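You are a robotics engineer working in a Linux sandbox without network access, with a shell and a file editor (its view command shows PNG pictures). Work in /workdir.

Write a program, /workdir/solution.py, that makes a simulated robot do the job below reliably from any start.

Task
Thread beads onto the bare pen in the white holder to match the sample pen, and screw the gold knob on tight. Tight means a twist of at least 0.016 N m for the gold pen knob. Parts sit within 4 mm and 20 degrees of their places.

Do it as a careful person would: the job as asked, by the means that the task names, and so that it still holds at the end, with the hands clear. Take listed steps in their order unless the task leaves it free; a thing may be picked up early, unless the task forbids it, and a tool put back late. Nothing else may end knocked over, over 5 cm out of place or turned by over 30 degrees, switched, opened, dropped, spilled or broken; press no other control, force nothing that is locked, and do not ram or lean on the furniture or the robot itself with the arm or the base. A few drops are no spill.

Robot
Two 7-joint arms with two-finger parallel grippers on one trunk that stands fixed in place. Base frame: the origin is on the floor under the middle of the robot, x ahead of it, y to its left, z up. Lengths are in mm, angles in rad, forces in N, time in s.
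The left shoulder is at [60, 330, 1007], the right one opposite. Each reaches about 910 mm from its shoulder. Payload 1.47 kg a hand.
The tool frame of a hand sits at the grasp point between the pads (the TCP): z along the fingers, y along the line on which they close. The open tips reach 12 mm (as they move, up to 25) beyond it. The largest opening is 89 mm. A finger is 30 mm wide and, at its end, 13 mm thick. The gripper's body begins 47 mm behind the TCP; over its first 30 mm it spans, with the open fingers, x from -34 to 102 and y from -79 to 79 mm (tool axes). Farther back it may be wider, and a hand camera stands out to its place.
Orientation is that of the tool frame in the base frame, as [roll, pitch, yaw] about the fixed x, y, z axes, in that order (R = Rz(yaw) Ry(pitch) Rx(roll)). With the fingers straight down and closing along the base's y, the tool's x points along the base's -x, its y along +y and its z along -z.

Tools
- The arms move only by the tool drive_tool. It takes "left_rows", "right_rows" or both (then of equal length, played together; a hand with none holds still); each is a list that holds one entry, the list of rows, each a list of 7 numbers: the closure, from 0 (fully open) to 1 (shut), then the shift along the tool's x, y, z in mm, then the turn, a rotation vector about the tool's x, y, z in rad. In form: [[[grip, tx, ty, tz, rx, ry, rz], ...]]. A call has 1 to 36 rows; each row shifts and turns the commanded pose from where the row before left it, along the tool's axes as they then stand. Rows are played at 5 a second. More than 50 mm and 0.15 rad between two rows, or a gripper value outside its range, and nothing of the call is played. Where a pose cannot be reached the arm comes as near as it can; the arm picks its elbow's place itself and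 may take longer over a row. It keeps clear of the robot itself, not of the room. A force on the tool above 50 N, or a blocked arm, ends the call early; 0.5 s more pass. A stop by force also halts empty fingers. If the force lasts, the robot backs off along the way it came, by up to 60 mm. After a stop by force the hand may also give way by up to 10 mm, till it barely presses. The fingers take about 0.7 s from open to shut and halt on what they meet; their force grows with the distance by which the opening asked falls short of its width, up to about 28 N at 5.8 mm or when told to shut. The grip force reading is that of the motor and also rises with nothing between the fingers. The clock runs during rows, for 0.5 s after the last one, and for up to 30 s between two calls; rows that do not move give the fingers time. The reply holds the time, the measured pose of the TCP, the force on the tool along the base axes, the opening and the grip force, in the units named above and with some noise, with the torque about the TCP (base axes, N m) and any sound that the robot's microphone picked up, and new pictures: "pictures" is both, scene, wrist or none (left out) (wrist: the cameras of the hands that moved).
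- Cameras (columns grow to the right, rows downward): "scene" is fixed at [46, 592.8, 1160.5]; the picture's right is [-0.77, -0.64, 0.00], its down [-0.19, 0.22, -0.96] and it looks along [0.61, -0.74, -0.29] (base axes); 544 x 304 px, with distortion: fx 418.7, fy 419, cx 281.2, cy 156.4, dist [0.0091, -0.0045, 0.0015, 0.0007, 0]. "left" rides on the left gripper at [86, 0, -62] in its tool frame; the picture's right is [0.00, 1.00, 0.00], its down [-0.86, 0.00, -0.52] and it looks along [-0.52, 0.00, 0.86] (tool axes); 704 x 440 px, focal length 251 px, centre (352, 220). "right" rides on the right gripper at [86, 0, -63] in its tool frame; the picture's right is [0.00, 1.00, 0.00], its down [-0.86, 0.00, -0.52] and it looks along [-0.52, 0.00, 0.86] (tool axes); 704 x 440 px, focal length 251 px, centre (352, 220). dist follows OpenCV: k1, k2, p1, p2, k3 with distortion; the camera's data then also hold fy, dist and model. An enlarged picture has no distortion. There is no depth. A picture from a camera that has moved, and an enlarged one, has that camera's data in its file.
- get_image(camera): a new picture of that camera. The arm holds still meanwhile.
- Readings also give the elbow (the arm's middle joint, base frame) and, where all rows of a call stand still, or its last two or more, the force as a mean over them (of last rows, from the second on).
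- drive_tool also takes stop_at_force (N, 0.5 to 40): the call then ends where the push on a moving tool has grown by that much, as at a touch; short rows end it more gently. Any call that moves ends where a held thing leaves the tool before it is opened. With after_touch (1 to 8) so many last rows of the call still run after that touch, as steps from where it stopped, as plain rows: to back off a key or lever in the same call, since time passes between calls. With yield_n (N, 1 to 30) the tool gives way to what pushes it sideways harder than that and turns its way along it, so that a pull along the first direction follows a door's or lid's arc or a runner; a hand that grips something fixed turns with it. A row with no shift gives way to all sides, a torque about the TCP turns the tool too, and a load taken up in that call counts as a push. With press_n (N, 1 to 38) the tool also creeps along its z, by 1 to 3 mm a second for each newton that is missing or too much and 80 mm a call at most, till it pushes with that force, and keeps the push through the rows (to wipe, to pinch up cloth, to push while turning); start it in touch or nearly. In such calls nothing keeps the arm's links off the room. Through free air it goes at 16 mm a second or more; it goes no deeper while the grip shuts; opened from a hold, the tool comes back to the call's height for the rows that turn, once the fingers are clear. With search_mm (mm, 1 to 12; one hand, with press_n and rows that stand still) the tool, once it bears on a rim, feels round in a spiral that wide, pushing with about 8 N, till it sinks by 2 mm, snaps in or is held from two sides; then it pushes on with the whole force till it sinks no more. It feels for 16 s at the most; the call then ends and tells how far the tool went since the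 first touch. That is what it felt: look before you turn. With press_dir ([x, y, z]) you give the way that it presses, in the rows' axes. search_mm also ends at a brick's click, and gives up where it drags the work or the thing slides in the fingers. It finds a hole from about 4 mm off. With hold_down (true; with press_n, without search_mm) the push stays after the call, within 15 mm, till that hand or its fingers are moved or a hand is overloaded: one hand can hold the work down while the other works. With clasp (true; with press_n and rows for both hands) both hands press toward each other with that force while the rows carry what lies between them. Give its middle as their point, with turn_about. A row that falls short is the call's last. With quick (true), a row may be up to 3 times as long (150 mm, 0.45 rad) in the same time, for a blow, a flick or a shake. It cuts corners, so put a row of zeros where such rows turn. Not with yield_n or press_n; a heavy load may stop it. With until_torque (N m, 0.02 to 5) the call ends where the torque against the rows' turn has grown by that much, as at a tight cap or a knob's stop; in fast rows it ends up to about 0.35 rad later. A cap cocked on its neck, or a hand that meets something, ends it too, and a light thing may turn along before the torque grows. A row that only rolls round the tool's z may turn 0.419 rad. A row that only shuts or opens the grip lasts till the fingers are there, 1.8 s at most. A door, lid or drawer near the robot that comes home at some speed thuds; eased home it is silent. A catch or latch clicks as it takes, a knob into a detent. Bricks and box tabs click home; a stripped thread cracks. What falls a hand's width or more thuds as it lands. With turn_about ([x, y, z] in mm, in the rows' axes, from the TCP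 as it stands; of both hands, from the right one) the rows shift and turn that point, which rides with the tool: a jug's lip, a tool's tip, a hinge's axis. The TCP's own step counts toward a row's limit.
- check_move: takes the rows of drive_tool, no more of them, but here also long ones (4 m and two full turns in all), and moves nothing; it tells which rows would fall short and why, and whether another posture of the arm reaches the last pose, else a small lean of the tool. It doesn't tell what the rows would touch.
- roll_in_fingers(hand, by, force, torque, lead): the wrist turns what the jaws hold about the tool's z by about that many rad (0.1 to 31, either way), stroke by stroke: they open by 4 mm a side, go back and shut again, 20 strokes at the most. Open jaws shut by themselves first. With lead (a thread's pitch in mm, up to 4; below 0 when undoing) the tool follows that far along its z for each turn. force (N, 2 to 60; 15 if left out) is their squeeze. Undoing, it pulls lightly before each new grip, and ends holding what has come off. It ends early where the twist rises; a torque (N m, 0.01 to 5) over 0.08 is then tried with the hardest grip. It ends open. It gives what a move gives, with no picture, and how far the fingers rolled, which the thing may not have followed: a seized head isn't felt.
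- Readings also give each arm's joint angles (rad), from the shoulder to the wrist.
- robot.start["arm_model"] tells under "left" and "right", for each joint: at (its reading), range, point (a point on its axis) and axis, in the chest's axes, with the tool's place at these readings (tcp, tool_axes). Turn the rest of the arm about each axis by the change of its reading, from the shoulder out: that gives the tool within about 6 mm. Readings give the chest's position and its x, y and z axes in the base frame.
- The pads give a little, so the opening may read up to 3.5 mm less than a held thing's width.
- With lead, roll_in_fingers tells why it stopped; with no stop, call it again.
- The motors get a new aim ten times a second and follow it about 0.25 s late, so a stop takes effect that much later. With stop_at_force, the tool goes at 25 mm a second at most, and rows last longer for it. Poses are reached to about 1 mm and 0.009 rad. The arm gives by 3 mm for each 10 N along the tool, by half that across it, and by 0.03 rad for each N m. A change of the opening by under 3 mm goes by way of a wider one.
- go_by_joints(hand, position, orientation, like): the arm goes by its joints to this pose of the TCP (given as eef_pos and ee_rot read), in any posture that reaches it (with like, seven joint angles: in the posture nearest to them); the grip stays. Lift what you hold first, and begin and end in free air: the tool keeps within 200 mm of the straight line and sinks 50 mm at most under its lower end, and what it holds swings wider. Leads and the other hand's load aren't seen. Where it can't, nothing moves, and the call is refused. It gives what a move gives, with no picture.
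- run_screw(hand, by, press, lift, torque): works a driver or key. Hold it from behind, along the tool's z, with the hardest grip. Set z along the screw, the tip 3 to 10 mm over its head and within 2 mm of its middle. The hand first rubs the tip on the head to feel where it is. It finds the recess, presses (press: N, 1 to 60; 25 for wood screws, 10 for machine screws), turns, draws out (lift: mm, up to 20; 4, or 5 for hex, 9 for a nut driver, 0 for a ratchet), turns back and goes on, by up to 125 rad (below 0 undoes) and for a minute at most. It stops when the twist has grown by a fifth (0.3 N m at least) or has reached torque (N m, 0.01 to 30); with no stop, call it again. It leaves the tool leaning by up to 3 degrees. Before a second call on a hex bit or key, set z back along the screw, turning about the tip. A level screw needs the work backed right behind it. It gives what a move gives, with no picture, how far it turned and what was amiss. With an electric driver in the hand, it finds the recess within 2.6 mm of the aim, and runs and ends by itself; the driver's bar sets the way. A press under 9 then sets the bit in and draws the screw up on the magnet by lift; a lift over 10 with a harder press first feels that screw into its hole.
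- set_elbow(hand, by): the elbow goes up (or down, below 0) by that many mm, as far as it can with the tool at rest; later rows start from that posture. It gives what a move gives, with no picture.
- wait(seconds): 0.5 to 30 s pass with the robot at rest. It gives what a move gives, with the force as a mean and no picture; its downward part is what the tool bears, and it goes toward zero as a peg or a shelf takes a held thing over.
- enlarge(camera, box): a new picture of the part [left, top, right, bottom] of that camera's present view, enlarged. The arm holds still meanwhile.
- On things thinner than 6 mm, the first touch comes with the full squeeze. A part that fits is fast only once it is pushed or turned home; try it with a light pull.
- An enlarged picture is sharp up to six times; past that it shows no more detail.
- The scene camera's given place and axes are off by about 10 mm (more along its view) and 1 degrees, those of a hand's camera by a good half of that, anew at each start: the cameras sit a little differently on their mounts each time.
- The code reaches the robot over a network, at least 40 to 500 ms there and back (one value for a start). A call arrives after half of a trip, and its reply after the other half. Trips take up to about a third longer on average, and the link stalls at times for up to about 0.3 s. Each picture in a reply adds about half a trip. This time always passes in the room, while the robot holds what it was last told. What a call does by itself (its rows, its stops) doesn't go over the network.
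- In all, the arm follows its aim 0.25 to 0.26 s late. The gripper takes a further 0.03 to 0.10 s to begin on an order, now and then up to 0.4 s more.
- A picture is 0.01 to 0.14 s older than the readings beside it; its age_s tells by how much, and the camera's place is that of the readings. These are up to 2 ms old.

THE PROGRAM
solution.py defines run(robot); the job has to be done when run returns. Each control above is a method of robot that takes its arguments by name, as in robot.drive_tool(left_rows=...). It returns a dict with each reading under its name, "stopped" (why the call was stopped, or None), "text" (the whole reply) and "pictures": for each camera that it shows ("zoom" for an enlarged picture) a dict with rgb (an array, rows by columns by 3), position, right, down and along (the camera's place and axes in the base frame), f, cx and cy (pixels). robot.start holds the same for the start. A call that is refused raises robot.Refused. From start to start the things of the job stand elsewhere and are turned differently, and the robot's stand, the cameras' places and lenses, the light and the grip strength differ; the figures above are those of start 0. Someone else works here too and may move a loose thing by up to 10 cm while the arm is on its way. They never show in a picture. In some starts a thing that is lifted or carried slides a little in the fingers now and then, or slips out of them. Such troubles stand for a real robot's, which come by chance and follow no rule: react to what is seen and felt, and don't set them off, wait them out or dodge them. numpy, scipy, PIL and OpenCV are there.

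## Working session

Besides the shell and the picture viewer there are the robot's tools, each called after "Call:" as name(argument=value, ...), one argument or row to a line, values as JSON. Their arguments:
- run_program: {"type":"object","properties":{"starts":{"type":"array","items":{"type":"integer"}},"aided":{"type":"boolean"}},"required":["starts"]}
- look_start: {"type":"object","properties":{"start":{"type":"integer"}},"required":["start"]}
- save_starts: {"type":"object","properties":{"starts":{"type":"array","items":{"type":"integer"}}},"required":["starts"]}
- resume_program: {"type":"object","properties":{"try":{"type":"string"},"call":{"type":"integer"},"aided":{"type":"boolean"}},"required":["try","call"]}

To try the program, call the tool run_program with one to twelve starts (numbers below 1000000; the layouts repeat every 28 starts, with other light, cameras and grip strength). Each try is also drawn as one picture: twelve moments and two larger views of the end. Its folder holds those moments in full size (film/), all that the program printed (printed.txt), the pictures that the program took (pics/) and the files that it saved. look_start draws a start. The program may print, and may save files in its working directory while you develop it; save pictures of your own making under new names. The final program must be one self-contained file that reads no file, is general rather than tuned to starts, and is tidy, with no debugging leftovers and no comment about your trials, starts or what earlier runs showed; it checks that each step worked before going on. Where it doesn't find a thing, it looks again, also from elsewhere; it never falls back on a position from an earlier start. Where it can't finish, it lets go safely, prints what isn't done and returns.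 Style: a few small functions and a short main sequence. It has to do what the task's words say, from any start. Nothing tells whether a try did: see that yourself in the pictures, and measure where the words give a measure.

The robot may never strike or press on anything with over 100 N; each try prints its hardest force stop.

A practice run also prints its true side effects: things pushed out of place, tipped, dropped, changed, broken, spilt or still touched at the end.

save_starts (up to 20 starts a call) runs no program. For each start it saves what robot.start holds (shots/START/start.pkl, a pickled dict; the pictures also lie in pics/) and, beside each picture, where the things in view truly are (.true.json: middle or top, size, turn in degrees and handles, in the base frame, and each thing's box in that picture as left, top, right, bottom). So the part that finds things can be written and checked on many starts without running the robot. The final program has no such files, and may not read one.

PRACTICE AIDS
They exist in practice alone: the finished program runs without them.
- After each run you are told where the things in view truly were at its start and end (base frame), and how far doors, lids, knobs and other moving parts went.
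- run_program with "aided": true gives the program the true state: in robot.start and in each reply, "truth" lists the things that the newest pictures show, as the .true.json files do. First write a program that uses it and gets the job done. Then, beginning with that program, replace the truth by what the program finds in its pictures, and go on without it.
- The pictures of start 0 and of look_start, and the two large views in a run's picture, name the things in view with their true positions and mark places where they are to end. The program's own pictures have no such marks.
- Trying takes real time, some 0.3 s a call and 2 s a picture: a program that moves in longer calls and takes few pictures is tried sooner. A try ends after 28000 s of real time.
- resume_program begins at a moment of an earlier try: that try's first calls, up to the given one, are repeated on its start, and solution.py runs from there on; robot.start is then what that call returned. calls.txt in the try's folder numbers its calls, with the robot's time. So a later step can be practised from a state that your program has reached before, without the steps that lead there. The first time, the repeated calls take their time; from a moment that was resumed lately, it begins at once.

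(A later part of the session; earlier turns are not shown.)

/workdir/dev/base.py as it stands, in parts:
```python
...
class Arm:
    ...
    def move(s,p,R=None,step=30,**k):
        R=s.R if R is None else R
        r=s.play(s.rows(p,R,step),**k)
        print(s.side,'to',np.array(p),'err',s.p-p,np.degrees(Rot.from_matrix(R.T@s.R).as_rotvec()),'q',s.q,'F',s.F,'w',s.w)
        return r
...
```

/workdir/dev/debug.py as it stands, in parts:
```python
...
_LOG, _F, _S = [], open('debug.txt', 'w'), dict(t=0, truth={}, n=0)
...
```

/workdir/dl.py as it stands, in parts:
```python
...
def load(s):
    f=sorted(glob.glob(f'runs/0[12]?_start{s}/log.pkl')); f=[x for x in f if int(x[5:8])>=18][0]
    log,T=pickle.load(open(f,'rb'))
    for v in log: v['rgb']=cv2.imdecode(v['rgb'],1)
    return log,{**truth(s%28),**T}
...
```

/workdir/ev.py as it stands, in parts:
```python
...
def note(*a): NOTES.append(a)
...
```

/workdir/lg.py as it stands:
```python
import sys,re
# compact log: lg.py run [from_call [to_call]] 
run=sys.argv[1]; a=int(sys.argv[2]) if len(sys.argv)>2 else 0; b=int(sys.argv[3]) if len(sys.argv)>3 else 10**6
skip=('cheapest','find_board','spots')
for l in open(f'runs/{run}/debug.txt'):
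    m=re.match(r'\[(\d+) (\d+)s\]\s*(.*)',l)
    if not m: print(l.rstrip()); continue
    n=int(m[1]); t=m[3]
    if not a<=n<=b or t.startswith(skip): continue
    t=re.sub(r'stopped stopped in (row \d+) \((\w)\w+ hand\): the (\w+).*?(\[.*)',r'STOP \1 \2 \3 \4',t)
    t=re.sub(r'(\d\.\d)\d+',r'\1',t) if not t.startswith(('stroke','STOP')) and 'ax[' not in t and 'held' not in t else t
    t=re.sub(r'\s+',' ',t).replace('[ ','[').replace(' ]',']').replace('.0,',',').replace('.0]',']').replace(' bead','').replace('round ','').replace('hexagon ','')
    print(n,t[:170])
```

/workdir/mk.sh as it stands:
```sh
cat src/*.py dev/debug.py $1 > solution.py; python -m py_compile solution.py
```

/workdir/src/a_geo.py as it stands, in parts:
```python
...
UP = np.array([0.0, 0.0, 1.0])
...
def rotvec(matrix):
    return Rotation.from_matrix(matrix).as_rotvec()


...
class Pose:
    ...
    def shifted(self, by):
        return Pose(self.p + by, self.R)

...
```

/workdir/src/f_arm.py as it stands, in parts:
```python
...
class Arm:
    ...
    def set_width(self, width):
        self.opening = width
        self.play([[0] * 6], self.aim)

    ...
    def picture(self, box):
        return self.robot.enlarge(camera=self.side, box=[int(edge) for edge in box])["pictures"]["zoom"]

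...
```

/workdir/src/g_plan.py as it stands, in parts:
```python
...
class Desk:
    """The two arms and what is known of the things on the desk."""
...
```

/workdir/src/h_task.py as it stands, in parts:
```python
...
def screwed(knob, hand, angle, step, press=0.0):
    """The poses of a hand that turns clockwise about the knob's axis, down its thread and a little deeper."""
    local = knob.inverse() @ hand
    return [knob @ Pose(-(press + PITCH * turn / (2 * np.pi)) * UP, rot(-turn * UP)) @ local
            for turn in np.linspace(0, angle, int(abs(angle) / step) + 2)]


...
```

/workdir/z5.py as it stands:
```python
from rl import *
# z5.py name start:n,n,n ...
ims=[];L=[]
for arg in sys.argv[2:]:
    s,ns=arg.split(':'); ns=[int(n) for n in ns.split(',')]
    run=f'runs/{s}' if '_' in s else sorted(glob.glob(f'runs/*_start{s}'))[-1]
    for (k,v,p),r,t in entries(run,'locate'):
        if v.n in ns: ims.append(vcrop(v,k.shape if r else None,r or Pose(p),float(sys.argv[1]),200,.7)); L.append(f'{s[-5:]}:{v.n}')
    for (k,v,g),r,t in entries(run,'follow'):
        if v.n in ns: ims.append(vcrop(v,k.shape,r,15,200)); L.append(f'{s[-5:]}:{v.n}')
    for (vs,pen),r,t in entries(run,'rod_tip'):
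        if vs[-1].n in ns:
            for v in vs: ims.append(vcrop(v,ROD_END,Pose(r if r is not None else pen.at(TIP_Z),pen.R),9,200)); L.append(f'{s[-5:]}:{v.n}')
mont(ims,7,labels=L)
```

```bash
cd /workdir && python lg.py 023_start0 250 2000 | cut -c1-150 | head -70
```

```text
254 rod_tip 6.5
254 rod_tip -> [664.1 -40.3 930.2] TRUE [665, -40, 844] tilt 0
256 follow pink 19.7 -0.8 1.2
256 follow -> [664.78 -40.33 944.85] ax[-0. -0. 1.] TRUE [664, -39, 944] tilt 0
256 held [-7.83 -0. 21.09] [0.26 0. -0.97] seen [-7.63 1.05 22.22] [0.26 0. -0.97]
258 depth 15.8 17.5
265 beads_on -> blu whi pur gre red yel pin 
270 locate gold knob 5.8 0.9
270 locate -> [550.5 -137.08 758.12] ax[-1. 0.04 -0.] TRUE [552, -136, 758] tilt 90
270 at_rest -> [550.54 -137.11 758.] ax[-1. 0.03 -0.] TRUE [552, -136, 758] tilt 90
270 plan gold knob 0 cost 10.37 tilt 65.00 hold 4.63 held [8. -0. 20.37] roll -2.31
275 locate gold knob 5.5 0.9
275 locate -> [551.05 -137.47 757.41] ax[-1. 0.03 0.] TRUE [552, -136, 758] tilt 90
275 at_rest -> [550.41 -137.46 758.] ax[-1. 0.03 0.] TRUE [552, -136, 758] tilt 90
275 plan gold knob 0 cost 10.41 tilt 65.00 hold 4.63 held [8. -0. 20.37] roll -2.31
278 width left 11 -> 15.8 18.5 [-0.5 -0.3 0.7] at [549.9 -137. 780.6]
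279 REFUSED go_by_joints it found no way there; nothing moved {'hand': 'left', 'position': [636.5, 30.7, 1021], 'orientation': [-3.1, -1.1, -0.4], 'li
279 REFUSED go_by_joints it found no way there; nothing moved {'hand': 'left', 'position': [649.2, 34.4, 1021], 'orientation': [-3.1, -1.1, -0.6], 'li
279 SURVEY {'pens': True}
311 find_pens -> [663.88 -40.3 758.7] ax[-0. 0. 1.] [719.21 -147.47 758.46] ax[0. -0. 1.] 
319 rod_tip 6.3
319 rod_tip -> [663.7 -40.4 929.3] TRUE [665, -40, 844] tilt 0
321 follow gold knob 17.7 1.2 1.3
321 follow -> [661.86 -41.74 945.05] ax[-0. -0. 1.] TRUE [663, -40, 944] tilt 1
321 held [9.06 -0. 20.71] [0.91 -0. -0.42] seen [6.33 -0.13 19.29] [0.91 -0. -0.42]
323 STOP row 9 l force [-0.4 -0.3 -0.4] [-0.05 0.01 0.04]
323 knob depth 1.0
333 rod_tip 0.3
333 rod_tip -> None TRUE [609, -69, 883] tilt 0
340 rod_tip 1.6
340 rod_tip -> None TRUE [604, -47, 881] tilt 0
340 SURVEY {'pens': True}
341 REFUSED go_by_joints it found no way there; nothing moved {'hand': 'left', 'position': [500, 200, 1060], 'orientation': [3.1, -0.6, -0.1], 'like':
370 find_pens -> [605.73 -158.57 743.72] ax[0.22 -0.01 0.97] [719.5 -147.65 758.32] ax[0. -0. 1.] 
378 rod_tip 0.3
378 rod_tip -> None TRUE [640, 106, 850] tilt 15
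385 rod_tip 0.5
385 rod_tip -> None TRUE [640, 106, 850] tilt 15
385 SURVEY {'pens': True}
418 find_pens -> [834.65 -116.63 741.05] ax[-0.07 0.24 0.97] [719.48 -147.33 758.59] ax[0. -0. 1.] 
426 rod_tip 1.2
426 rod_tip -> None TRUE [640, 106, 850] tilt 15
427 REFUSED go_by_joints it found no way there; nothing moved {'hand': 'left', 'position': [549.1, -137.4, 1025.7], 'orientation': [3.1, 0.4, 3.1], 'l
428 text ['heard: thud']
431 END
```

```bash
cd /workdir && awk -F'[][ ]' '$2>=319 && $2<=334' runs/023_start0/debug.txt | cut -c1-200; sed -n 320,334p runs/023_start0/calls.txt; for s in 4 6 7 24 22 21 10 27; do echo "== $s"; grep -A3 'knob depth' runs/023_start$s/debug.txt | cut -c1-200 | grep -v -e strokes -e width -e '] X'; done
```

```text
[319 528s] rod_tip 6.38
[319 528s]   rod_tip -> [663.74 -40.41 929.36] TRUE [665.0, -40.0, 844.0] tilt 0
[321 531s] follow gold knob 17.71 1.25 1.30
[321 531s]   follow -> [661.86 -41.74 945.05] ax[-0. -0.  1.] TRUE [663.0, -40.0, 944.0] tilt 1
[321 531s] held [ 9.06 -0.   20.71] [ 0.91 -0.   -0.42] seen [ 6.33 -0.13 19.29] [ 0.91 -0.   -0.42]
[323 535s]    stopped stopped in row 9 (left hand): the force on the tool changed by as much [-0.4 -0.3 -0.4] [-0.05  0.01  0.04]
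[323 535s] knob depth 1.04
[333 550s] rod_tip 0.38
[333 550s]   rod_tip -> None TRUE [609.0, -69.0, 883.0] tilt 0
320 530.8 s drive_tool
321 531.0 s enlarge
322 532.4 s drive_tool
323 534.8 s drive_tool
324 536.5 s drive_tool
325 538.7 s drive_tool
326 539.8 s drive_tool
327 541.1 s drive_tool
328 545.5 s go_by_joints
329 546.8 s wait
330 547.8 s drive_tool
331 548.0 s enlarge
332 549.5 s drive_tool
333 549.6 s enlarge
334 551.9 s drive_tool
== 4
[338 515s] knob depth 0.75
[340 518s]    stopped stopped in row 6 (left hand): the force on the tool changed by as much [ 0.2  0.1 -1.6] [-0.01  0.01 -0.01]
== 6
[393 630s] knob depth 1.95
[395 633s]    stopped stopped in row 6 (left hand): the force on the tool changed by as much [-0.6  0.1 -0.9] [0.02 0.   0.03]
== 7
[306 473s] knob depth -0.26
[308 476s]    stopped stopped in row 6 (right hand): the force on the tool changed by as muc [-0.3 -1.4 -1.9] [ 0.01 -0.04  0.02]
== 24
[332 523s] knob depth -2.46
[342 538s] rod_tip 8.15
[342 538s]   rod_tip -> [700.51 -89.22 929.47] TRUE [701.0, -89.0, 844.0] tilt 0
[344 540s] follow gold knob 18.48 0.48 4.83
--
[346 543s] knob depth -2.73
[356 554s] rod_tip 7.75
[356 554s]   rod_tip -> [700.2  -89.44 929.95] TRUE [701.0, -89.0, 844.0] tilt 0
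[358 557s] follow gold knob 18.49 1.67 3.53
--
[360 561s] knob depth 0.25
[364 568s] REFUSED go_by_joints it found no way there; nothing moved {'hand': 'right', 'position': [647.5097978354604, -36.40444471542074, 1031.1571773161263], 'orientation': [3.1334958823289014, -1.3
[365 568s] REFUSED go_by_joints it found no way there; nothing moved {'hand': 'right', 'position': [647.5097978354604, -36.40444471542074, 1031.1571773161263], 'orientation': [3.1334958823289014, -1.3
[365 568s] SURVEY {'pens': True}
--
[409 650s] knob depth 1.03
[411 653s]    stopped stopped in row 4 (right hand): the force on the tool changed by as muc [-1.2 -1.1 -1.6] [ 0.03  0.03 -0.02]
== 22
[285 446s] knob depth 0.32
[287 450s]    stopped stopped in row 7 (right hand): the force on the tool changed by as muc [ 0.1  0.9 -1.7] [0.01 0.01 0.  ]
== 21
[442 828s] knob depth 1.50
[444 832s]    stopped stopped in row 7 (left hand): the force on the tool changed by as much [ 0.3  0.6 -1.5] [0.01 0.   0.02]
== 10
[309 486s] knob depth 3.00
[311 491s]    stopped stopped in row 8 (left hand): the force on the tool changed by as much [-0.8  0.3 -0.6] [0.   0.01 0.02]
[312 492s]    OFF left [-0.57 -0.9   3.08] 0.00
[313 492s]    OFF left [-1.37  0.   -3.4 ] 0.01
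== 27
[408 670s] knob depth 1.75
[410 674s]    stopped stopped in row 5 (right hand): the force on the tool changed by as muc [ 0.2 -0.3 -0.7] [-0.07 -0.01 -0.02]
```

```bash
cd /workdir && python lg.py 023_start20 60 2000 | cut -c1-150 | head -50
```

```text
61 follow blue 48.5 0.4 2.5
61 follow -> [726.49 -89.41 942.4] ax[0. -0. 1.] TRUE [727, -90, 943] tilt 0
61 held [-10.45 0. 21.95] [0.71 0. -0.71] seen [-11.13 -0.53 22.41] [0.71 0. -0.71]
63 depth 25.7 26.0
70 beads_on -> blu 
75 locate white 2.0 0.8
75 locate -> None TRUE [616, -76, 756] tilt 0
80 locate white 2.3 0.5
80 locate -> None TRUE [616, -76, 756] tilt 0
85 locate white 2.2 0.7
85 locate -> None TRUE [616, -76, 756] tilt 0
85 SURVEY {}
124 locate white 7.4 0.9
124 locate -> [616.07 -75.48 755.88] ax[0.01 -0.01 -1.] TRUE [616, -76, 756] tilt 0
124 at_rest -> [616.02 -75.51 756.] ax[-0. -0. -1.] TRUE [616, -76, 756] tilt 0
124 plan white 1 cost 16.61 tilt 10.00 hold 4.00 held [-11. -0. 20.53] roll 2.56
129 locate white 7.2 0.9
129 locate -> [616.67 -75.43 756.3] ax[0. 0. 1.] TRUE [616, -76, 756] tilt 0
129 at_rest -> [616.82 -75.45 756.] ax[-0. -0. -1.] TRUE [616, -76, 756] tilt 0
129 plan white 1 cost 31.64 tilt -10.00 hold 4.00 held [11. 0. 20.53] roll -0.24
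134 locate white 6.5 0.8
134 locate -> [615.71 -75.21 756.22] ax[-0.01 0.02 1.] TRUE [616, -76, 756] tilt 0
134 at_rest -> [615.56 -75.24 756.] ax[0. -0. -1.] TRUE [616, -76, 756] tilt 0
134 plan white 1 cost 21.97 tilt -10.00 hold 4.00 held [11. -0. 20.53] roll -0.24
137 width right 9 -> 14.2 12.8 [-0.9 -0.2 -0.2] at [608.3 -76. 779.]
141 text ['right hand out of reach, approached as far as the arm can: row 2 (row 2: the arm is stretched; short by 15.0 mm and 0.0 rad)']
141 OFF right [-43.4 -12.8 21.8] 0.0
142 OFF right [0.0 -2.1 -4.8] 0.0
145 text ['right hand out of reach, approached as far as the arm can: row 2 (row 2: the arm is stretched; short by 20.0 mm and 0.0 rad)']
145 OFF right [-45.0 -13.0 24] 0.0
145 SURVEY {'pens': True}
180 find_pens -> [725.54 -90.72 758.3] ax[-0. -0.01 1.] [782.83 -197.66 757.71] ax[0.01 -0.01 1.] 
183 text ['right hand out of reach, approached as far as the arm can: row 2 (row 2: the arm is stretched; short by 14.0 mm and 0.0 rad)']
183 OFF right [-40.6 -12.4 19.1] 0.0
184 OFF right [-2.0 -1.4 1.8] 0.0
187 text ['right hand out of reach, approached as far as the arm can: row 3 (row 3: the arm is stretched; short by 28.0 mm and 0.0 rad)']
187 OFF right [-47.1 -17.9 20.7] 0.0
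187 SURVEY {'pens': True}
222 find_pens -> [725.41 -90.65 758.35] ax[0. -0. 1.] [783.26 -198.03 757.51] ax[0.01 -0. 1.] 
222 REFUSED go_by_joints it found no way there; nothing moved {'hand': 'right', 'position': [713.4, -158.8, 1024], 'orientation': [3.1, 0.1, 3], 'like
226 OFF right [1.7 0.1 3.7] 0.0
227 STOP row 9 r force [0.3 -0.5 0.3] [0.06 -0.02 -0.05]
232 END
```

```bash
cd /workdir && python lg.py 023_start14 105 400 | cut -c1-150 | head -60
```

```text
108 locate purple flower 8.4 0.9
108 locate -> [527.31 288.84 756.2] ax[0.07 -0.02 -1.] TRUE [527, 289, 754] tilt 0
108 at_rest -> [528. 289.24 754.5] ax[0. -0. -1.] TRUE [527, 289, 754] tilt 0
108 plan purple flower 0 cost 6.71 tilt 0.00 hold 3.86 held [-11. 0. 21.14] roll 0.36
113 locate purple flower 6.5 0.8
113 locate -> [528.01 289.32 754.14] ax[0.03 -0. 1.] TRUE [527, 289, 754] tilt 0
113 at_rest -> [528.25 289.39 754.5] ax[0. -0. -1.] TRUE [527, 289, 754] tilt 0
113 plan purple flower 0 cost 6.84 tilt 0.00 hold 3.86 held [-11. 0. 21.14] roll 0.39
116 width left 14.5 -> 18.9 9.3 [0.8 -0.1 -0.3] at [538.2 292.4 776.]
123 rod_tip 7.1
123 rod_tip -> [608.0 34.8 928.9] TRUE [607, 34, 844] tilt 0
125 follow purple flower 7.0 12.8 3.7
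125 follow -> [605.94 35.53 941.03] ax[0.01 0. 1.] TRUE [605, 35, 942] tilt 3
125 held [-10.39 -0. 21.5] [-0. 0. -1.] seen [-11.5 -1.3 21.7] [0. 0. -1.]
127 depth 23.5 24.0
134 beads_on -> blu whi pur 
139 locate green cube 9.6 0.8
139 locate -> [502.9 208.58 755.98] ax[-0.02 -0.01 1.] TRUE [501, 208, 756] tilt 0
139 at_rest -> [502.77 208.8 756.5] ax[-0. -0. 1.] TRUE [501, 208, 756] tilt 0
139 plan green cube 0 cost 1.92 tilt 0.00 hold 5.57 held [8. -0. 19.43] roll -0.14
144 locate green cube 7.1 0.8
144 locate -> [502.45 208.63 756.33] ax[-0. 0. -1.] TRUE [501, 208, 756] tilt 0
144 at_rest -> [502.54 208.6 756.5] ax[-0. -0. 1.] TRUE [501, 208, 756] tilt 0
144 plan green cube 0 cost 2.02 tilt 0.00 hold 5.57 held [8. 0. 19.43] roll -0.16
146 STOP row 6 l force [-0.4 0.5 -0.4] [0.02 -0.01 -0.01]
151 locate green cube 9.6 0.8
151 locate -> [502.71 208.24 755.91] ax[-0.02 -0.01 1.] TRUE [501, 208, 756] tilt 0
151 at_rest -> [502.58 208.48 756.5] ax[-0. 0. 1.] TRUE [501, 208, 756] tilt 0
151 plan green cube 0 cost 5.92 tilt 0.00 hold 5.57 held [8. 0. 19.43] roll -0.14
156 locate green cube 6.9 0.8
156 locate -> [502.24 208.79 756.25] ax[0.01 0. 1.] TRUE [501, 208, 756] tilt 0
156 at_rest -> [502.37 208.73 756.5] ax[-0. -0. 1.] TRUE [501, 208, 756] tilt 0
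156 plan green cube 0 cost 5.97 tilt 0.00 hold 5.57 held [8. -0. 19.43] roll -0.15
158 STOP row 7 l force [0.1 -0.6 0.1] [-0.01 -0.01 -0.02]
163 locate green cube 9.8 0.8
163 locate -> [502.69 208.45 755.91] ax[0.01 0.01 -1.] TRUE [501, 208, 756] tilt 0
163 at_rest -> [502.55 208.69 756.5] ax[0. 0. -1.] TRUE [501, 208, 756] tilt 0
163 plan green cube 0 cost 9.92 tilt 0.00 hold 5.57 held [8. -0. 19.43] roll -0.14
168 locate green cube 7.1 0.8
168 locate -> [502.29 208.59 756.33] ax[-0.01 0.01 1.] TRUE [501, 208, 756] tilt 0
168 at_rest -> [502.38 208.56 756.5] ax[0. 0. -1.] TRUE [501, 208, 756] tilt 0
168 plan green cube 0 cost 9.94 tilt 0.00 hold 5.57 held [8. 0. 19.43] roll -0.15
170 STOP row 6 l force [-0.1 -0.6 -0.8] [-0.01 -0.03 0.01]
175 locate green cube 9.7 0.8
175 locate -> [503.09 208.4 755.51] ax[-0.02 -0. 1.] TRUE [501, 208, 756] tilt 0
175 at_rest -> [502.86 208.81 756.5] ax[-0. 0. 1.] TRUE [501, 208, 756] tilt 0
175 plan green cube 0 cost 18.17 tilt 0.00 hold 4.00 held [11. -0. 19.43] roll -0.15
180 locate green cube 6.9 0.8
180 locate -> [502.2 208.67 756.66] ax[-0.08 0.02 -1.] TRUE [501, 208, 756] tilt 0
180 at_rest -> [502.12 208.71 756.5] ax[0. 0. -1.] TRUE [501, 208, 756] tilt 0
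180 plan green cube 0 cost 13.96 tilt 0.00 hold 5.57 held [8. -0. 19.43] roll -0.16
182 STOP row 7 l force [-0.7 0.9 0.] [0.03 0.02 0.02]
187 locate green cube 9.4 0.8
187 locate -> [502.95 208.08 755.23] ax[0.02 0. -1.] TRUE [501, 208, 756] tilt 0
187 at_rest -> [502.65 208.6 756.5] ax[0. 0. -1.] TRUE [501, 208, 756] tilt 0
187 plan green cube 0 cost 17.92 tilt 0.00 hold 5.57 held [8. -0. 19.43] roll -0.14
192 locate green cube 7.0 0.8
192 locate -> [502.49 208.66 756.14] ax[0.01 -0.01 -1.] TRUE [501, 208, 756] tilt 0
192 at_rest -> [502.67 208.58 756.5] ax[0. 0. -1.] TRUE [501, 208, 756] tilt 0
192 plan green cube 0 cost 17.95 tilt 0.00 hold 5.57 held [8. 0. 19.43] roll -0.15
```

```bash
cd /workdir && python lg.py 023_start15 60 2000 | cut -c1-130 | grep -v -e 'locate -> None' | head -90
```

```text
65 rod_tip 5.4
65 rod_tip -> [608.4 -310.3 922] TRUE [609, -311, 836] tilt 0
67 follow blue 18.6 5.8 3.2
67 follow -> [605.26 -311.39 934.05] ax[0.01 -0.02 1.] TRUE [607, -312, 934] tilt 1
67 held [7.16 -0. 20.28] [-0. 0. -1.] seen [5.49 0.14 19.76] [-0. 0. -1.]
69 depth 25.3 26.0
72 OFF right [1.1 -2.4 2] 0.0
76 beads_on -> blu 
81 locate white 3.8 0.9
86 locate white 6.9 0.9
86 locate -> [507.06 -182.54 756.89] ax[-0.89 -0.02 0.45] TRUE [508, -184, 757] tilt 64
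86 at_rest -> [506.93 -182.77 757.42] ax[-0.89 -0.02 0.45] TRUE [508, -184, 757] tilt 64
86 plan white 0 cost 18.98 tilt 65.00 hold 4.00 held [-11. -0. 19.43] roll -2.25
92 OFF left [-1.5 0.5 2.7] 0.0
97 locate white 6.8 0.9
97 locate -> [507.51 -184.73 756.89] ax[-0.9 0.01 0.44] TRUE [508, -184, 757] tilt 64
97 at_rest -> [507.38 -184.5 757.42] ax[-0.9 0.02 0.44] TRUE [508, -184, 757] tilt 64
97 plan white 0 cost 20.55 tilt 65.00 hold 4.00 held [-11. 0. 20.86] roll -2.28
102 locate white 8.0 0.9
102 locate -> [508.26 -184.78 757.8] ax[-0.89 -0. 0.45] TRUE [508, -184, 757] tilt 64
102 at_rest -> [508.5 -184.8 757.43] ax[-0.89 0.01 0.46] TRUE [508, -184, 757] tilt 64
102 plan white 1 cost 52.42 tilt 90.00 hold 2.73 held [11. 0. 22.27] roll -0.26
103 OFF left [-2.9 0.2 -1] 0.0
109 locate white 4.3 0.9
109 locate -> [506.99 -183.46 757.18] ax[-0.89 -0.01 0.45] TRUE [508, -184, 757] tilt 64
109 at_rest -> [507.26 -183.44 757.43] ax[-0.89 -0.01 0.46] TRUE [508, -184, 757] tilt 64
109 plan white 0 cost 32.65 tilt 65.00 hold 4.00 held [-11. 0. 20.98] roll -2.25
116 locate white 7.8 0.9
116 locate -> [508.47 -184.81 757.72] ax[0.89 0. -0.45] TRUE [508, -184, 757] tilt 64
116 at_rest -> [508.67 -184.82 757.42] ax[0.89 0. -0.45] TRUE [508, -184, 757] tilt 64
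116 plan white 0 cost inf tilt -90.00 hold -6.12 held [-11. -0. 31.12] roll -2.26
121 locate white 6.8 0.9
121 locate -> [507.35 -184.81 756.61] ax[-0.9 0.02 0.43] TRUE [508, -184, 757] tilt 64
121 at_rest -> [507.15 -184.47 757.41] ax[-0.9 0.03 0.43] TRUE [508, -184, 757] tilt 64
121 plan white 0 cost 32.82 tilt 65.00 hold 4.00 held [-11. -0. 20.45] roll -2.28
126 locate white 8.1 0.9
126 locate -> [508.21 -184.75 757.98] ax[0.89 0.01 -0.45] TRUE [508, -184, 757] tilt 64
126 at_rest -> [508.6 -184.77 757.43] ax[0.89 0.01 -0.46] TRUE [508, -184, 757] tilt 64
126 plan white 0 cost inf tilt 90.00 hold -28.56 held [-11. 0. 53.56] roll 0.83
139 locate white 0.3 0.7
139 SURVEY {}
176 locate white 4.9 0.9
181 locate white 3.6 0.7
186 locate white 2.9 0.9
191 locate white 3.7 0.9
196 locate white 5.2 0.8
196 SURVEY {}
235 locate white 3.7 0.7
240 locate white 4.9 0.9
245 locate white 3.0 0.8
250 locate white 5.1 0.7
255 locate white 3.6 0.9
260 locate white 4.9 0.8
265 locate white 1.6 0.8
265 SURVEY {}
304 locate white 4.9 0.9
304 locate -> [505.81 -172.23 756.84] ax[0.24 0.78 -0.58] TRUE [507, -173, 757] tilt 90
304 at_rest -> [505.67 -172.49 757.44] ax[0.24 0.78 -0.58] TRUE [507, -173, 757] tilt 90
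304 plan white 0 cost inf tilt -90.00 hold -7.54 held [-11. -0. 32.54] roll -1.34
312 STOP row 7 l force [-0.5 -0.6 1.1] [-0.03 -0.02 0.]
313 OFF left [0.3 3.5 -1.3] 0.0
317 locate white 4.9 0.9
317 SURVEY {}
354 locate white 3.7 0.7
359 locate white 4.8 0.9
364 locate white 3.1 0.8
369 locate white 3.6 0.9
374 locate white 3.5 0.8
374 SURVEY {}
413 locate white 4.9 0.8
418 locate white 4.8 0.9
423 locate white 2.9 0.9
428 locate white 3.6 0.9
433 locate white 3.7 0.7
438 locate white 3.5 0.8
443 locate white 4.2 0.6
443 SURVEY {}
482 locate white 3.7 0.7
487 locate white 4.9 0.8
487 locate -> [820.28 167.65 748.02] ax[-0.26 0.06 0.96] TRUE [507, -173, 757] tilt 90
487 at_rest -> [817.02 165.73 756.] ax[-0. 0. 1.] TRUE [507, -173, 757] tilt 90
487 plan white 0 cost 15.74 tilt 45.00 hold 3.17 held [-11. 0. 21.83] roll -0.66
493 OFF left [1.1 -2.0 -2.3] 0.0
498 locate white 5.1 0.8
498 SURVEY {}
535 locate white 3.7 0.7
540 locate white 4.8 0.9
545 locate white 3.6 0.9
550 locate white 2.9 0.8
555 locate white 4.0 0.6
```

```bash
cd /workdir && grep -m1 find_board runs/023_start14/debug.txt; grep -m1 spots runs/023_start14/debug.txt | cut -c1-400;  grep -m1 find_board runs/023_start15/debug.txt; python z5.py 40 14:139,144 15:81,86,97,102,109,116,121,126,176,304; python lg.py 022_start14 130 160 | cut -c1-140
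```

```text
[35 54s]   find_board -> [609.5  55.5 758. ] ax[0. 0. 1.] 
[35 54s]   spots {'blu': [533.0, 60.0, 762.0], 'whi': [646.0, 88.0, 764.0], 'pur': [529.0, 288.0, 756.0], 'gre': [503.0, 208.0, 756.0], 'red': [670.0, 23.0, 764.0], 'yel': [516.0, 45.0, 763.0], 'pin': [696.0, 277.0, 756.0], 'bla': [556.0, 160.0, 764.0], 'ora': [614.0, 106.0, 764.0], 'gol': [587.0, -102.0, 766.0]} [array([0.14, 1.71, 1.49, 3.03, 0.99, 1.58]), array([ 0.27, -2.24,  9.29, -0.08,  2.5
[35 57s]   find_board -> [614. -66. 758.] ax[0. 0. 1.] 
135 rod_tip 8.5
135 rod_tip -> [608.2 33.6 930] TRUE [607, 34, 844] tilt 0
137 follow green cube 7.6 1.1 4.4
137 follow -> [608.84 35.31 942.86] ax[0. -0. 1.] TRUE [608, 35, 943] tilt 0
137 held [8.74 -0. 20.2] [-0. 0. -1.] seen [8.81 -0.41 20.92] [-0. 0. -1.]
139 depth 28.7 28.0
145 beads_on -> blu whi pur gre 
149 locate red barrel 9.6 0.6
149 locate -> [671.35 23.01 764.04] ax[-0.21 0.11 0.97] TRUE [669, 24, 764] tilt 0
149 at_rest -> [671.16 23.12 764.5] ax[-0. 0. 1.] TRUE [669, 24, 764] tilt 0
149 plan red barrel 0 cost 18.82 tilt 5.00 hold 4.00 held [-11. -0. 19.73] roll -0.27
153 locate red barrel 9.4 0.7
153 locate -> [669.9 23.45 764.5] ax[0.02 -0.01 1.] TRUE [669, 24, 764] tilt 0
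153 at_rest -> [669.9 23.45 764.5] ax[0. -0. 1.] TRUE [669, 24, 764] tilt 0
153 plan red barrel 0 cost 20.78 tilt 5.00 hold 4.00 held [-11. -0. 19.73] roll -0.26
156 width left 9 -> 13.8 11.2 [-0.3 -0.2 1.] at [674.7 17. 785.3]Traceback (most recent call last):
  File "/workdir/z5.py", line 7, in <module>
    for (k,v,p),r,t in entries(run,'locate'):
        ^^^^^^^
ValueError: too many values to unpack (expected 3)
```

View /workdir/pics/m1.png

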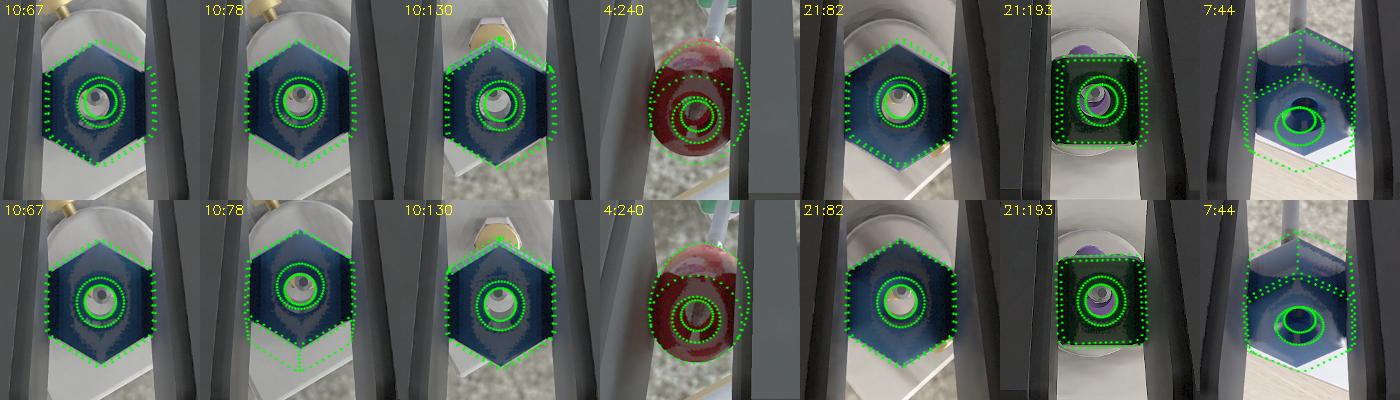

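```bash
cd /workdir && sed -i 's/for (k,v,p),r,t in entries(run,.locate.)/for (k,v,p,*_),r,t in entries(run,"locate")/' z5.py rl.py && python z5.py 40 14:139,144 15:81,86,97,102,109,116,121,126,176,304
```

```text
(no output)
```

View /workdir/pics/m1.png

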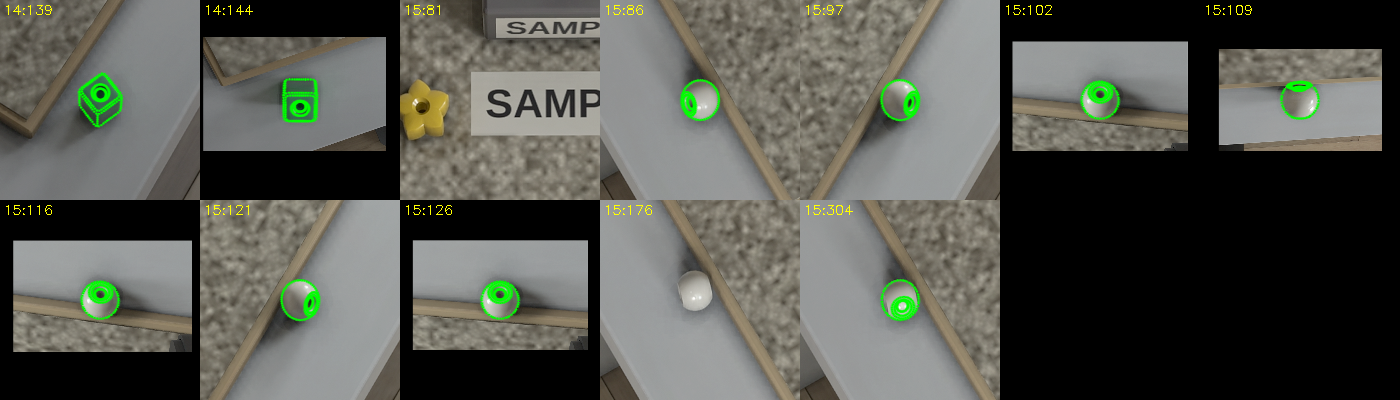

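```bash
cd /workdir && grep -E '\] (X|strokes)' runs/023_start7/debug.txt | cut -c1-170 | sed -n '1,3p;10,32p'; tail -3 runs/023_start7/calls.txt; python - <<'E'
import json,glob
f=sorted(glob.glob('shots/10/pics/*scene*.true.json'))[0]
for t in json.load(open(f)) if isinstance(json.load(open(f)),list) else json.load(open(f)).get('things',[]):
    print({k:v for k,v in t.items() if k in('name','centre','size','yaw','tilt')})
E
```

```text
[311 479s] strokes 12.02 right 4.19 0.00
[318 490s] X begin 0.00 pen [647.0, -54.0, 844.0] 76.00 0 knob [647.0, -54.0, 937.0] -34.00 M -0.000 [-0.3  0.9  0.1]
[321 495s] X fast 4.19 pen [647.0, -54.0, 844.0] 76.00 0 knob [647.0, -54.0, 936.0] 86.00 [-1.5  0.3  3.2]
[356 558s] X fast 33.52 pen [647.0, -54.0, 844.0] 76.00 0 knob [647.0, -54.0, 933.0] -154.00 [-0.4  0.4  0.3]
[361 566s] X fast 36.20 pen [647.0, -54.0, 844.0] 76.00 0 knob [647.0, -54.0, 933.0] 52.00 [-0.4 -0.7  3. ]
[367 574s] X fine 36.20 pen [647.0, -54.0, 844.0] 76.00 0 knob [647.0, -54.0, 933.0] 52.00 True M 0.010 [-1.  -0.1  2.3]
[370 577s] X fine 36.30 pen [647.0, -54.0, 844.0] 76.00 0 knob [647.0, -54.0, 933.0] 46.00 True M 0.020 [-0.5 -0.2  3. ]
[373 580s] X fine 36.40 pen [647.0, -54.0, 844.0] 76.00 0 knob [647.0, -54.0, 933.0] 40.00 True M -0.010 [0.4 0.2 3.2]
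[376 583s] X fine 36.50 pen [647.0, -54.0, 844.0] 76.00 0 knob [647.0, -54.0, 933.0] 35.00 True M -0.020 [-0.2  0.8  2.5]
[379 586s] X fine 36.60 pen [647.0, -54.0, 844.0] 76.00 0 knob [647.0, -54.0, 933.0] 29.00 True M 0.020 [1.3 0.3 2.1]
[382 590s] X fine 36.70 pen [647.0, -54.0, 844.0] 76.00 0 knob [647.0, -54.0, 933.0] 22.00 True M 0.010 [ 1.2 -0.9  2.1]
[385 593s] X fine 36.80 pen [647.0, -54.0, 844.0] 76.00 0 knob [647.0, -54.0, 933.0] 16.00 True M -0.050 [0.2 0.2 3.1]
[388 596s] X fine 36.90 pen [647.0, -54.0, 844.0] 76.00 0 knob [647.0, -54.0, 933.0] 10.00 True M 0.010 [-0.8 -0.4  2.1]
[391 599s] X fine 37.00 pen [647.0, -54.0, 844.0] 76.00 0 knob [647.0, -54.0, 933.0] 4.00 True M 0.010 [ 0.2 -0.1  3.4]
[394 602s] X fine 37.10 pen [647.0, -54.0, 844.0] 76.00 0 knob [647.0, -54.0, 933.0] -2.00 True M 0.020 [-0.4  0.2  2.8]
[397 606s] X fine 37.20 pen [647.0, -54.0, 844.0] 76.00 0 knob [647.0, -54.0, 933.0] -8.00 True M -0.000 [-0.3  0.3 -0.6]
[400 609s] X fine 37.30 pen [647.0, -54.0, 844.0] 76.00 0 knob [647.0, -54.0, 933.0] -14.00 True M 0.020 [0.3 0.3 0.1]
[403 612s] X fine 37.40 pen [647.0, -54.0, 844.0] 76.00 0 knob [647.0, -54.0, 932.0] -19.00 True M 0.010 [ 0.   0.8 -0.4]
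[406 615s] X fine 37.49 pen [647.0, -54.0, 844.0] 75.00 0 knob [647.0, -54.0, 932.0] -24.00 False M 0.050 [ 0.4  0.3 -0.5]
[409 618s] X fine 37.50 pen [647.0, -54.0, 844.0] 75.00 0 knob [647.0, -54.0, 932.0] -21.00 False M 0.010 [-0.6  0.1  0.1]
[412 622s] X fine 37.58 pen [647.0, -54.0, 844.0] 75.00 0 knob [647.0, -54.0, 932.0] -20.00 False M 0.030 [ 0.6  0.6 -0.2]
[415 625s] X fine 37.67 pen [647.0, -54.0, 844.0] 75.00 0 knob [647.0, -54.0, 932.0] -20.00 False M 0.000 [ 0.4 -0.2  0.2]
[418 629s] X fine 37.75 pen [647.0, -54.0, 844.0] 76.00 0 knob [647.0, -54.0, 932.0] -20.00 False M 0.000 [ 1.2 -0.5  0.2]
[421 632s] X fine 37.85 pen [647.0, -54.0, 844.0] 71.00 0 knob [647.0, -54.0, 933.0] -22.00 False M 0.010 [ 0.9 -0.5 -0.8]
[424 636s] X fine 38.00 pen [646.0, -54.0, 844.0] 65.00 0 knob [646.0, -54.0, 932.0] -30.00 False M 0.010 [-0.8 -0.4 -0.2]
[427 639s] X fine 38.11 pen [646.0, -54.0, 844.0] 65.00 0 knob [646.0, -54.0, 932.0] -31.00 False M -0.020 [1.  1.3 0.8]
464 680.5 s drive_tool
465 683.3 s go_by_joints
466 684.5 s wait
{'name': 'bare pen stand', 'centre': [731.0, 20.0, 841.0], 'size': [70.0, 70.0, 172.0], 'yaw': -89.0, 'tilt': 14}
{'name': 'blue hexagon bead', 'centre': [697.0, 182.0, 763.0], 'size': [16.0, 18.0, 11.0], 'yaw': 67.0, 'tilt': 0}
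{'name': 'white round bead', 'centre': [511.0, -122.0, 764.0], 'size': [14.0, 14.0, 12.0], 'yaw': 66.0, 'tilt': 0}
{'name': 'purple flower bead', 'centre': [567.0, 314.0, 754.0], 'size': [19.0, 22.0, 9.0], 'yaw': 41.0, 'tilt': 0}
{'name': 'green cube bead', 'centre': [662.0, 259.0, 756.0], 'size': [13.0, 13.0, 13.0], 'yaw': -40.0, 'tilt': 0}
{'name': 'red barrel bead', 'centre': [557.0, 1.0, 764.0], 'size': [14.0, 14.0, 13.0], 'yaw': -22.0, 'tilt': 0}
{'name': 'yellow star bead', 'centre': [491.0, 26.0, 754.0], 'size': [22.0, 21.0, 9.0], 'yaw': 175.0, 'tilt': 0}
{'name': 'pink round bead', 'centre': [613.0, 256.0, 757.0], 'size': [16.0, 16.0, 14.0], 'yaw': 107.0, 'tilt': 0}
{'name': 'gold pen knob', 'centre': [596.0, -98.0, 766.0], 'size': [16.0, 16.0, 17.0], 'yaw': -32.0, 'tilt': 0}
{'name': 'black round bead', 'centre': [551.0, 138.0, 765.0], 'size': [16.0, 16.0, 14.0], 'yaw': -67.0, 'tilt': 0}
{'name': 'orange cube bead', 'centre': [612.0, 88.0, 764.0], 'size': [13.0, 13.0, 13.0], 'yaw': 25.0, 'tilt': 0}
{'name': 'cream bead board', 'centre': [610.0, 35.0, 754.0], 'size': [350.0, 200.0, 8.0], 'yaw': -90.0, 'tilt': 0}
{'name': 'finished sample pen', 'centre': [662.0, -95.0, 849.0], 'size': [70.0, 70.0, 183.0], 'yaw': -90.0, 'tilt': 0}
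```

```bash
cd /workdir && cat > dev/e1.py <<'E'

def _run(robot):
    desk = Desk(robot); arm = desk.arms[1]
    def truth(tag, *more):
        arm.picture([250, 120, 454, 248]); a, b = _S['truth']['bare pen stand'], _S['truth']['gold pen knob']
        note('X', tag, 'pen', a['centre'], a['yaw'], a['tilt'], 'knob', b['centre'], b['yaw'], *more)
    def felt():
        r = arm.robot.wait(seconds=2)
        return 'M', f"{r[arm.side + '_moment'][2]:.3f}", np.array(r[arm.side + '_force'])
    arm.set_width(28); truth('begin', *felt())
    print(_S['truth']['gold pen knob'])
    hand = arm.aim
    knob = Pose(hand.p - 19 * UP)
    def ang(): return float(rotvec(hand.R @ arm.pose.R.T)[2])
    def trial(width, press, sweep, thr, step=0.02):
        arm.move(hand); arm.set_width(width)
        arm.move(hand.shifted(-press * UP))
        f0 = felt()
        free = arm.move(*screwed(knob, arm.aim, sweep, step), until_torque=thr)
        m = _S['last'][arm.side + '_moment'][2]
        truth(f'w{width} press {press} thr {thr}', free, 'ang', ang(), 'm', m, 'before', *f0, 'after', *felt())
        arm.set_width(28); truth('   released')
    trial(0, 1, 0.9, 0.1, 0.1)
    for thr in (0.02, 0.02, 0.02, 0.04, 0.06, 0.1): trial(0, 1, 0.3, thr)
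    trial(11, 1, 0.3, 0.3)
    trial(0, 1, 0.3, 0.3)
    for thr in (0.06, 0.1, 0.15, 0.25, 0.5): trial(0, 5, 0.3, thr)
    arm.move(hand.shifted(50 * UP))
E
sh mk.sh dev/e1.py; sed -n 360,366p runs/023_start7/calls.txt
```

```text
360 566.3 s drive_tool
361 566.4 s enlarge
362 567.5 s drive_tool
363 569.5 s drive_tool
364 570.6 s drive_tool
365 571.4 s drive_tool
366 573.6 s wait
```

Call:
resume_program(
  try="023_start7",
  call=363,
  aided=true,
)

```text
start 7: the program ran to its end; ended at 761 s after 129 calls; force stops 0; side effects: none; picture: runs/024_start7/film.png
truly, at the start (base frame, mm): bare pen stand middle [647.0, -53.0, 844.0], turned 77.0 degrees; blue hexagon bead middle [546.0, -26.0, 763.0], turned 77.0 degrees; white round bead middle [729.0, -1.0, 756.0], turned 157.0 degrees; purple flower bead middle [684.0, 122.0, 762.0], turned -161.0 degrees; green cube bead middle [606.0, 154.0, 764.0], turned 74.0 degrees; red barrel bead middle [531.0, -163.0, 764.0], turned 6.0 degrees; yellow star bead middle [713.0, 47.0, 761.0], turned -74.0 degrees; pink round bead middle [540.0, 201.0, 757.0], turned -24.0 degrees; gold pen knob middle [566.0, -158.0, 766.0], turned -15.0 degrees; finished sample pen middle [662.0, -145.0, 849.0], turned -90.0 degrees; cream bead board middle [610.0, -15.0, 754.0], turned -90.0 degrees; orange cube bead middle [612.0, 38.0, 764.0], turned 25.0 degrees; black round bead middle [551.0, 88.0, 765.0], turned -67.0 degrees
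truly, at the end (base frame, mm): bare pen stand middle [647.0, -52.0, 844.0], turned 66.0 degrees; blue hexagon bead middle [647.0, -52.0, 847.0], turned 54.0 degrees; white round bead middle [647.0, -52.0, 859.0], turned 118.0 degrees; purple flower bead middle [647.0, -52.0, 869.0], turned 166.0 degrees; green cube bead middle [648.0, -52.0, 880.0], turned 48.0 degrees; red barrel bead middle [647.0, -52.0, 893.0], turned -31.0 degrees; yellow star bead middle [646.0, -51.0, 904.0], turned -130.0 degrees; pink round bead middle [647.0, -52.0, 915.0], turned -54.0 degrees; gold pen knob middle [647.0, -52.0, 932.0], turned -33.0 degrees; finished sample pen middle [662.0, -145.0, 849.0], turned -90.0 degrees; cream bead board middle [610.0, -15.0, 754.0], turned -90.0 degrees; orange cube bead middle [612.0, 38.0, 764.0], turned 25.0 degrees; black round bead middle [551.0, 88.0, 765.0], turned -67.0 degrees; purple exercise book middle [880.0, -58.0, 760.0], turned -85.0 degrees; plastic sticker wallet middle [903.0, -26.0, 764.0], turned -72.0 degrees; lower puzzle magazine middle [893.0, -81.0, 752.0], turned -87.0 degrees
truly, parts that move: top left drawer slides from 0 (shut) to 360 (open) mm: 0 at the start, 0 to 0 on the way, 0 at the end
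{'name': 'gold pen knob', 'centre': [647.0, -54.0, 933.0], 'size': [16.0, 16.0, 17.0], 'yaw': 51.0, 'tilt': 0, 'foot_top_z': [924.0, 941.0]}
```

```bash
cd /workdir; cut -c1-220 runs/024_start7/debug.txt | grep -v -e width -e stopped
```

```text
[3 578s] X begin pen [647.0, -54.0, 844.0] 77.00 0 knob [647.0, -54.0, 933.0] 51.00 M -0.020 [-0.6 -0.5 -0.1]
[9 588s] X w0 press 1 thr 0.1 pen [647.0, -54.0, 844.0] 77.00 0 knob [647.0, -54.0, 933.0] 0.00 True ang 0.90 m 0.01 before M -0.020 [-0.3  0.1  2.1] after M -0.010 [-0.2 -0.8  2.5]
[11 589s] X    released pen [647.0, -54.0, 844.0] 77.00 0 knob [647.0, -54.0, 933.0] 0.00
[18 603s] X w0 press 1 thr 0.02 pen [647.0, -54.0, 844.0] 77.00 0 knob [647.0, -54.0, 933.0] -7.00 False ang 0.13 m -0.03 before M -0.040 [ 0.6 -0.6  2.1] after M 0.020 [ 0.2  0.5 -0.1]
[20 604s] X    released pen [647.0, -54.0, 844.0] 77.00 0 knob [647.0, -54.0, 933.0] -8.00
[27 615s] X w0 press 1 thr 0.02 pen [647.0, -54.0, 844.0] 77.00 0 knob [647.0, -54.0, 933.0] -11.00 False ang 0.07 m -0.03 before M -0.020 [ 0.6 -0.4  3.7] after M -0.010 [-0.2  0.3 -0.2]
[29 616s] X    released pen [647.0, -54.0, 844.0] 77.00 0 knob [647.0, -54.0, 933.0] -11.00
[36 630s] X w0 press 1 thr 0.02 pen [647.0, -54.0, 844.0] 77.00 0 knob [647.0, -54.0, 932.0] -22.00 False ang 0.20 m -0.01 before M -0.040 [-0.5 -0.1  3.1] after M -0.020 [-0.9 -0.8 -0.2]
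[38 631s] X    released pen [647.0, -54.0, 844.0] 77.00 0 knob [647.0, -54.0, 932.0] -22.00
[45 641s] X w0 press 1 thr 0.04 pen [647.0, -54.0, 844.0] 77.00 0 knob [647.0, -54.0, 932.0] -22.00 False ang 0.03 m -0.02 before M -0.010 [-0.1  0.9  3.5] after M -0.030 [-0.6 -0.4  0.7]
[47 642s] X    released pen [647.0, -54.0, 844.0] 77.00 0 knob [647.0, -54.0, 932.0] -22.00
[54 651s] X w0 press 1 thr 0.06 pen [647.0, -54.0, 844.0] 77.00 0 knob [647.0, -54.0, 932.0] -22.00 False ang 0.02 m 0.02 before M -0.030 [0. 0. 2.] after M 0.000 [0.1 0.4 0.2]
[56 652s] X    released pen [647.0, -54.0, 844.0] 77.00 0 knob [647.0, -54.0, 932.0] -22.00
[63 662s] X w0 press 1 thr 0.1 pen [647.0, -54.0, 844.0] 77.00 0 knob [647.0, -54.0, 932.0] -22.00 False ang 0.04 m -0.03 before M -0.020 [ 0.8 -0.3  2.9] after M -0.010 [-0.1  0.1 -0.2]
[65 663s] X    released pen [647.0, -54.0, 844.0] 77.00 0 knob [647.0, -54.0, 932.0] -22.00
[72 675s] X w11 press 1 thr 0.3 pen [647.0, -54.0, 844.0] 77.00 0 knob [647.0, -54.0, 932.0] -22.00 True ang 0.30 m 0.08 before M -0.020 [1.  0.1 2.2] after M 0.070 [-0.3  0.7  2.6]
[74 677s] X    released pen [647.0, -54.0, 844.0] 77.00 0 knob [647.0, -54.0, 932.0] -22.00
[81 689s] X w0 press 1 thr 0.3 pen [647.0, -53.0, 844.0] 75.00 0 knob [646.0, -53.0, 932.0] -24.00 True ang 0.30 m 0.12 before M -0.040 [0.2 0.1 2. ] after M 0.010 [ 0.4 -0.3 -0.1]
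[83 690s] X    released pen [647.0, -53.0, 844.0] 75.00 0 knob [647.0, -53.0, 932.0] -24.00
[86 694s]    OFF right [-0.1  0.1  5. ] 0.01
[90 700s] X w0 press 5 thr 0.06 pen [647.0, -53.0, 844.0] 75.00 0 knob [647.0, -53.0, 932.0] -23.00 False ang 0.05 m -0.05 before M -0.030 [-2.3 -0.2  5.8] after M -0.010 [-0.5  0.2  0.4]
[92 702s] X    released pen [647.0, -53.0, 844.0] 75.00 0 knob [647.0, -53.0, 932.0] -23.00
[95 704s]    OFF right [0.6 0.3 5. ] 0.00
[99 712s] X w0 press 5 thr 0.1 pen [647.0, -52.0, 844.0] 75.00 0 knob [647.0, -52.0, 932.0] -24.00 False ang 0.09 m -0.03 before M -0.040 [-1.6 -0.8  6.3] after M 0.020 [ 0.3 -0.3 -0.1]
[101 713s] X    released pen [647.0, -52.0, 844.0] 75.00 0 knob [647.0, -52.0, 932.0] -24.00
[104 716s]    OFF right [1.  0.7 4.8] 0.00
[108 728s] X w0 press 5 thr 0.15 pen [647.0, -52.0, 844.0] 74.00 0 knob [647.0, -52.0, 932.0] -25.00 True ang 0.30 m 0.09 before M 0.010 [-1.2  0.   6.2] after M 0.020 [-0.4 -0.5  4.8]
[110 730s] X    released pen [647.0, -52.0, 844.0] 74.00 0 knob [647.0, -52.0, 932.0] -25.00
[111 732s]    OFF right [-0.6  0.8 -4.2] 0.00
[117 744s] X w0 press 5 thr 0.25 pen [647.0, -54.0, 844.0] 68.00 0 knob [647.0, -54.0, 932.0] -31.00 True ang 0.29 m 0.08 before M 0.030 [0.5 0.8 2.2] after M 0.060 [-0.6 -1.3  2.5]
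[119 746s] X    released pen [647.0, -54.0, 844.0] 68.00 0 knob [647.0, -54.0, 932.0] -31.00
[122 749s]    OFF right [0.7 0.1 4.7] 0.00
[126 758s] X w0 press 5 thr 0.5 pen [647.0, -52.0, 844.0] 66.00 0 knob [647.0, -52.0, 932.0] -33.00 True ang 0.29 m 0.08 before M 0.040 [-2.4 -1.4  5.6] after M 0.030 [-1.4 -0.6  4.5]
[128 760s] X    released pen [647.0, -52.0, 844.0] 66.00 0 knob [647.0, -52.0, 932.0] -33.00
[129 761s]    OFF right [-0.4  0.3 -4.7] 0.00
[129 761s] END
```

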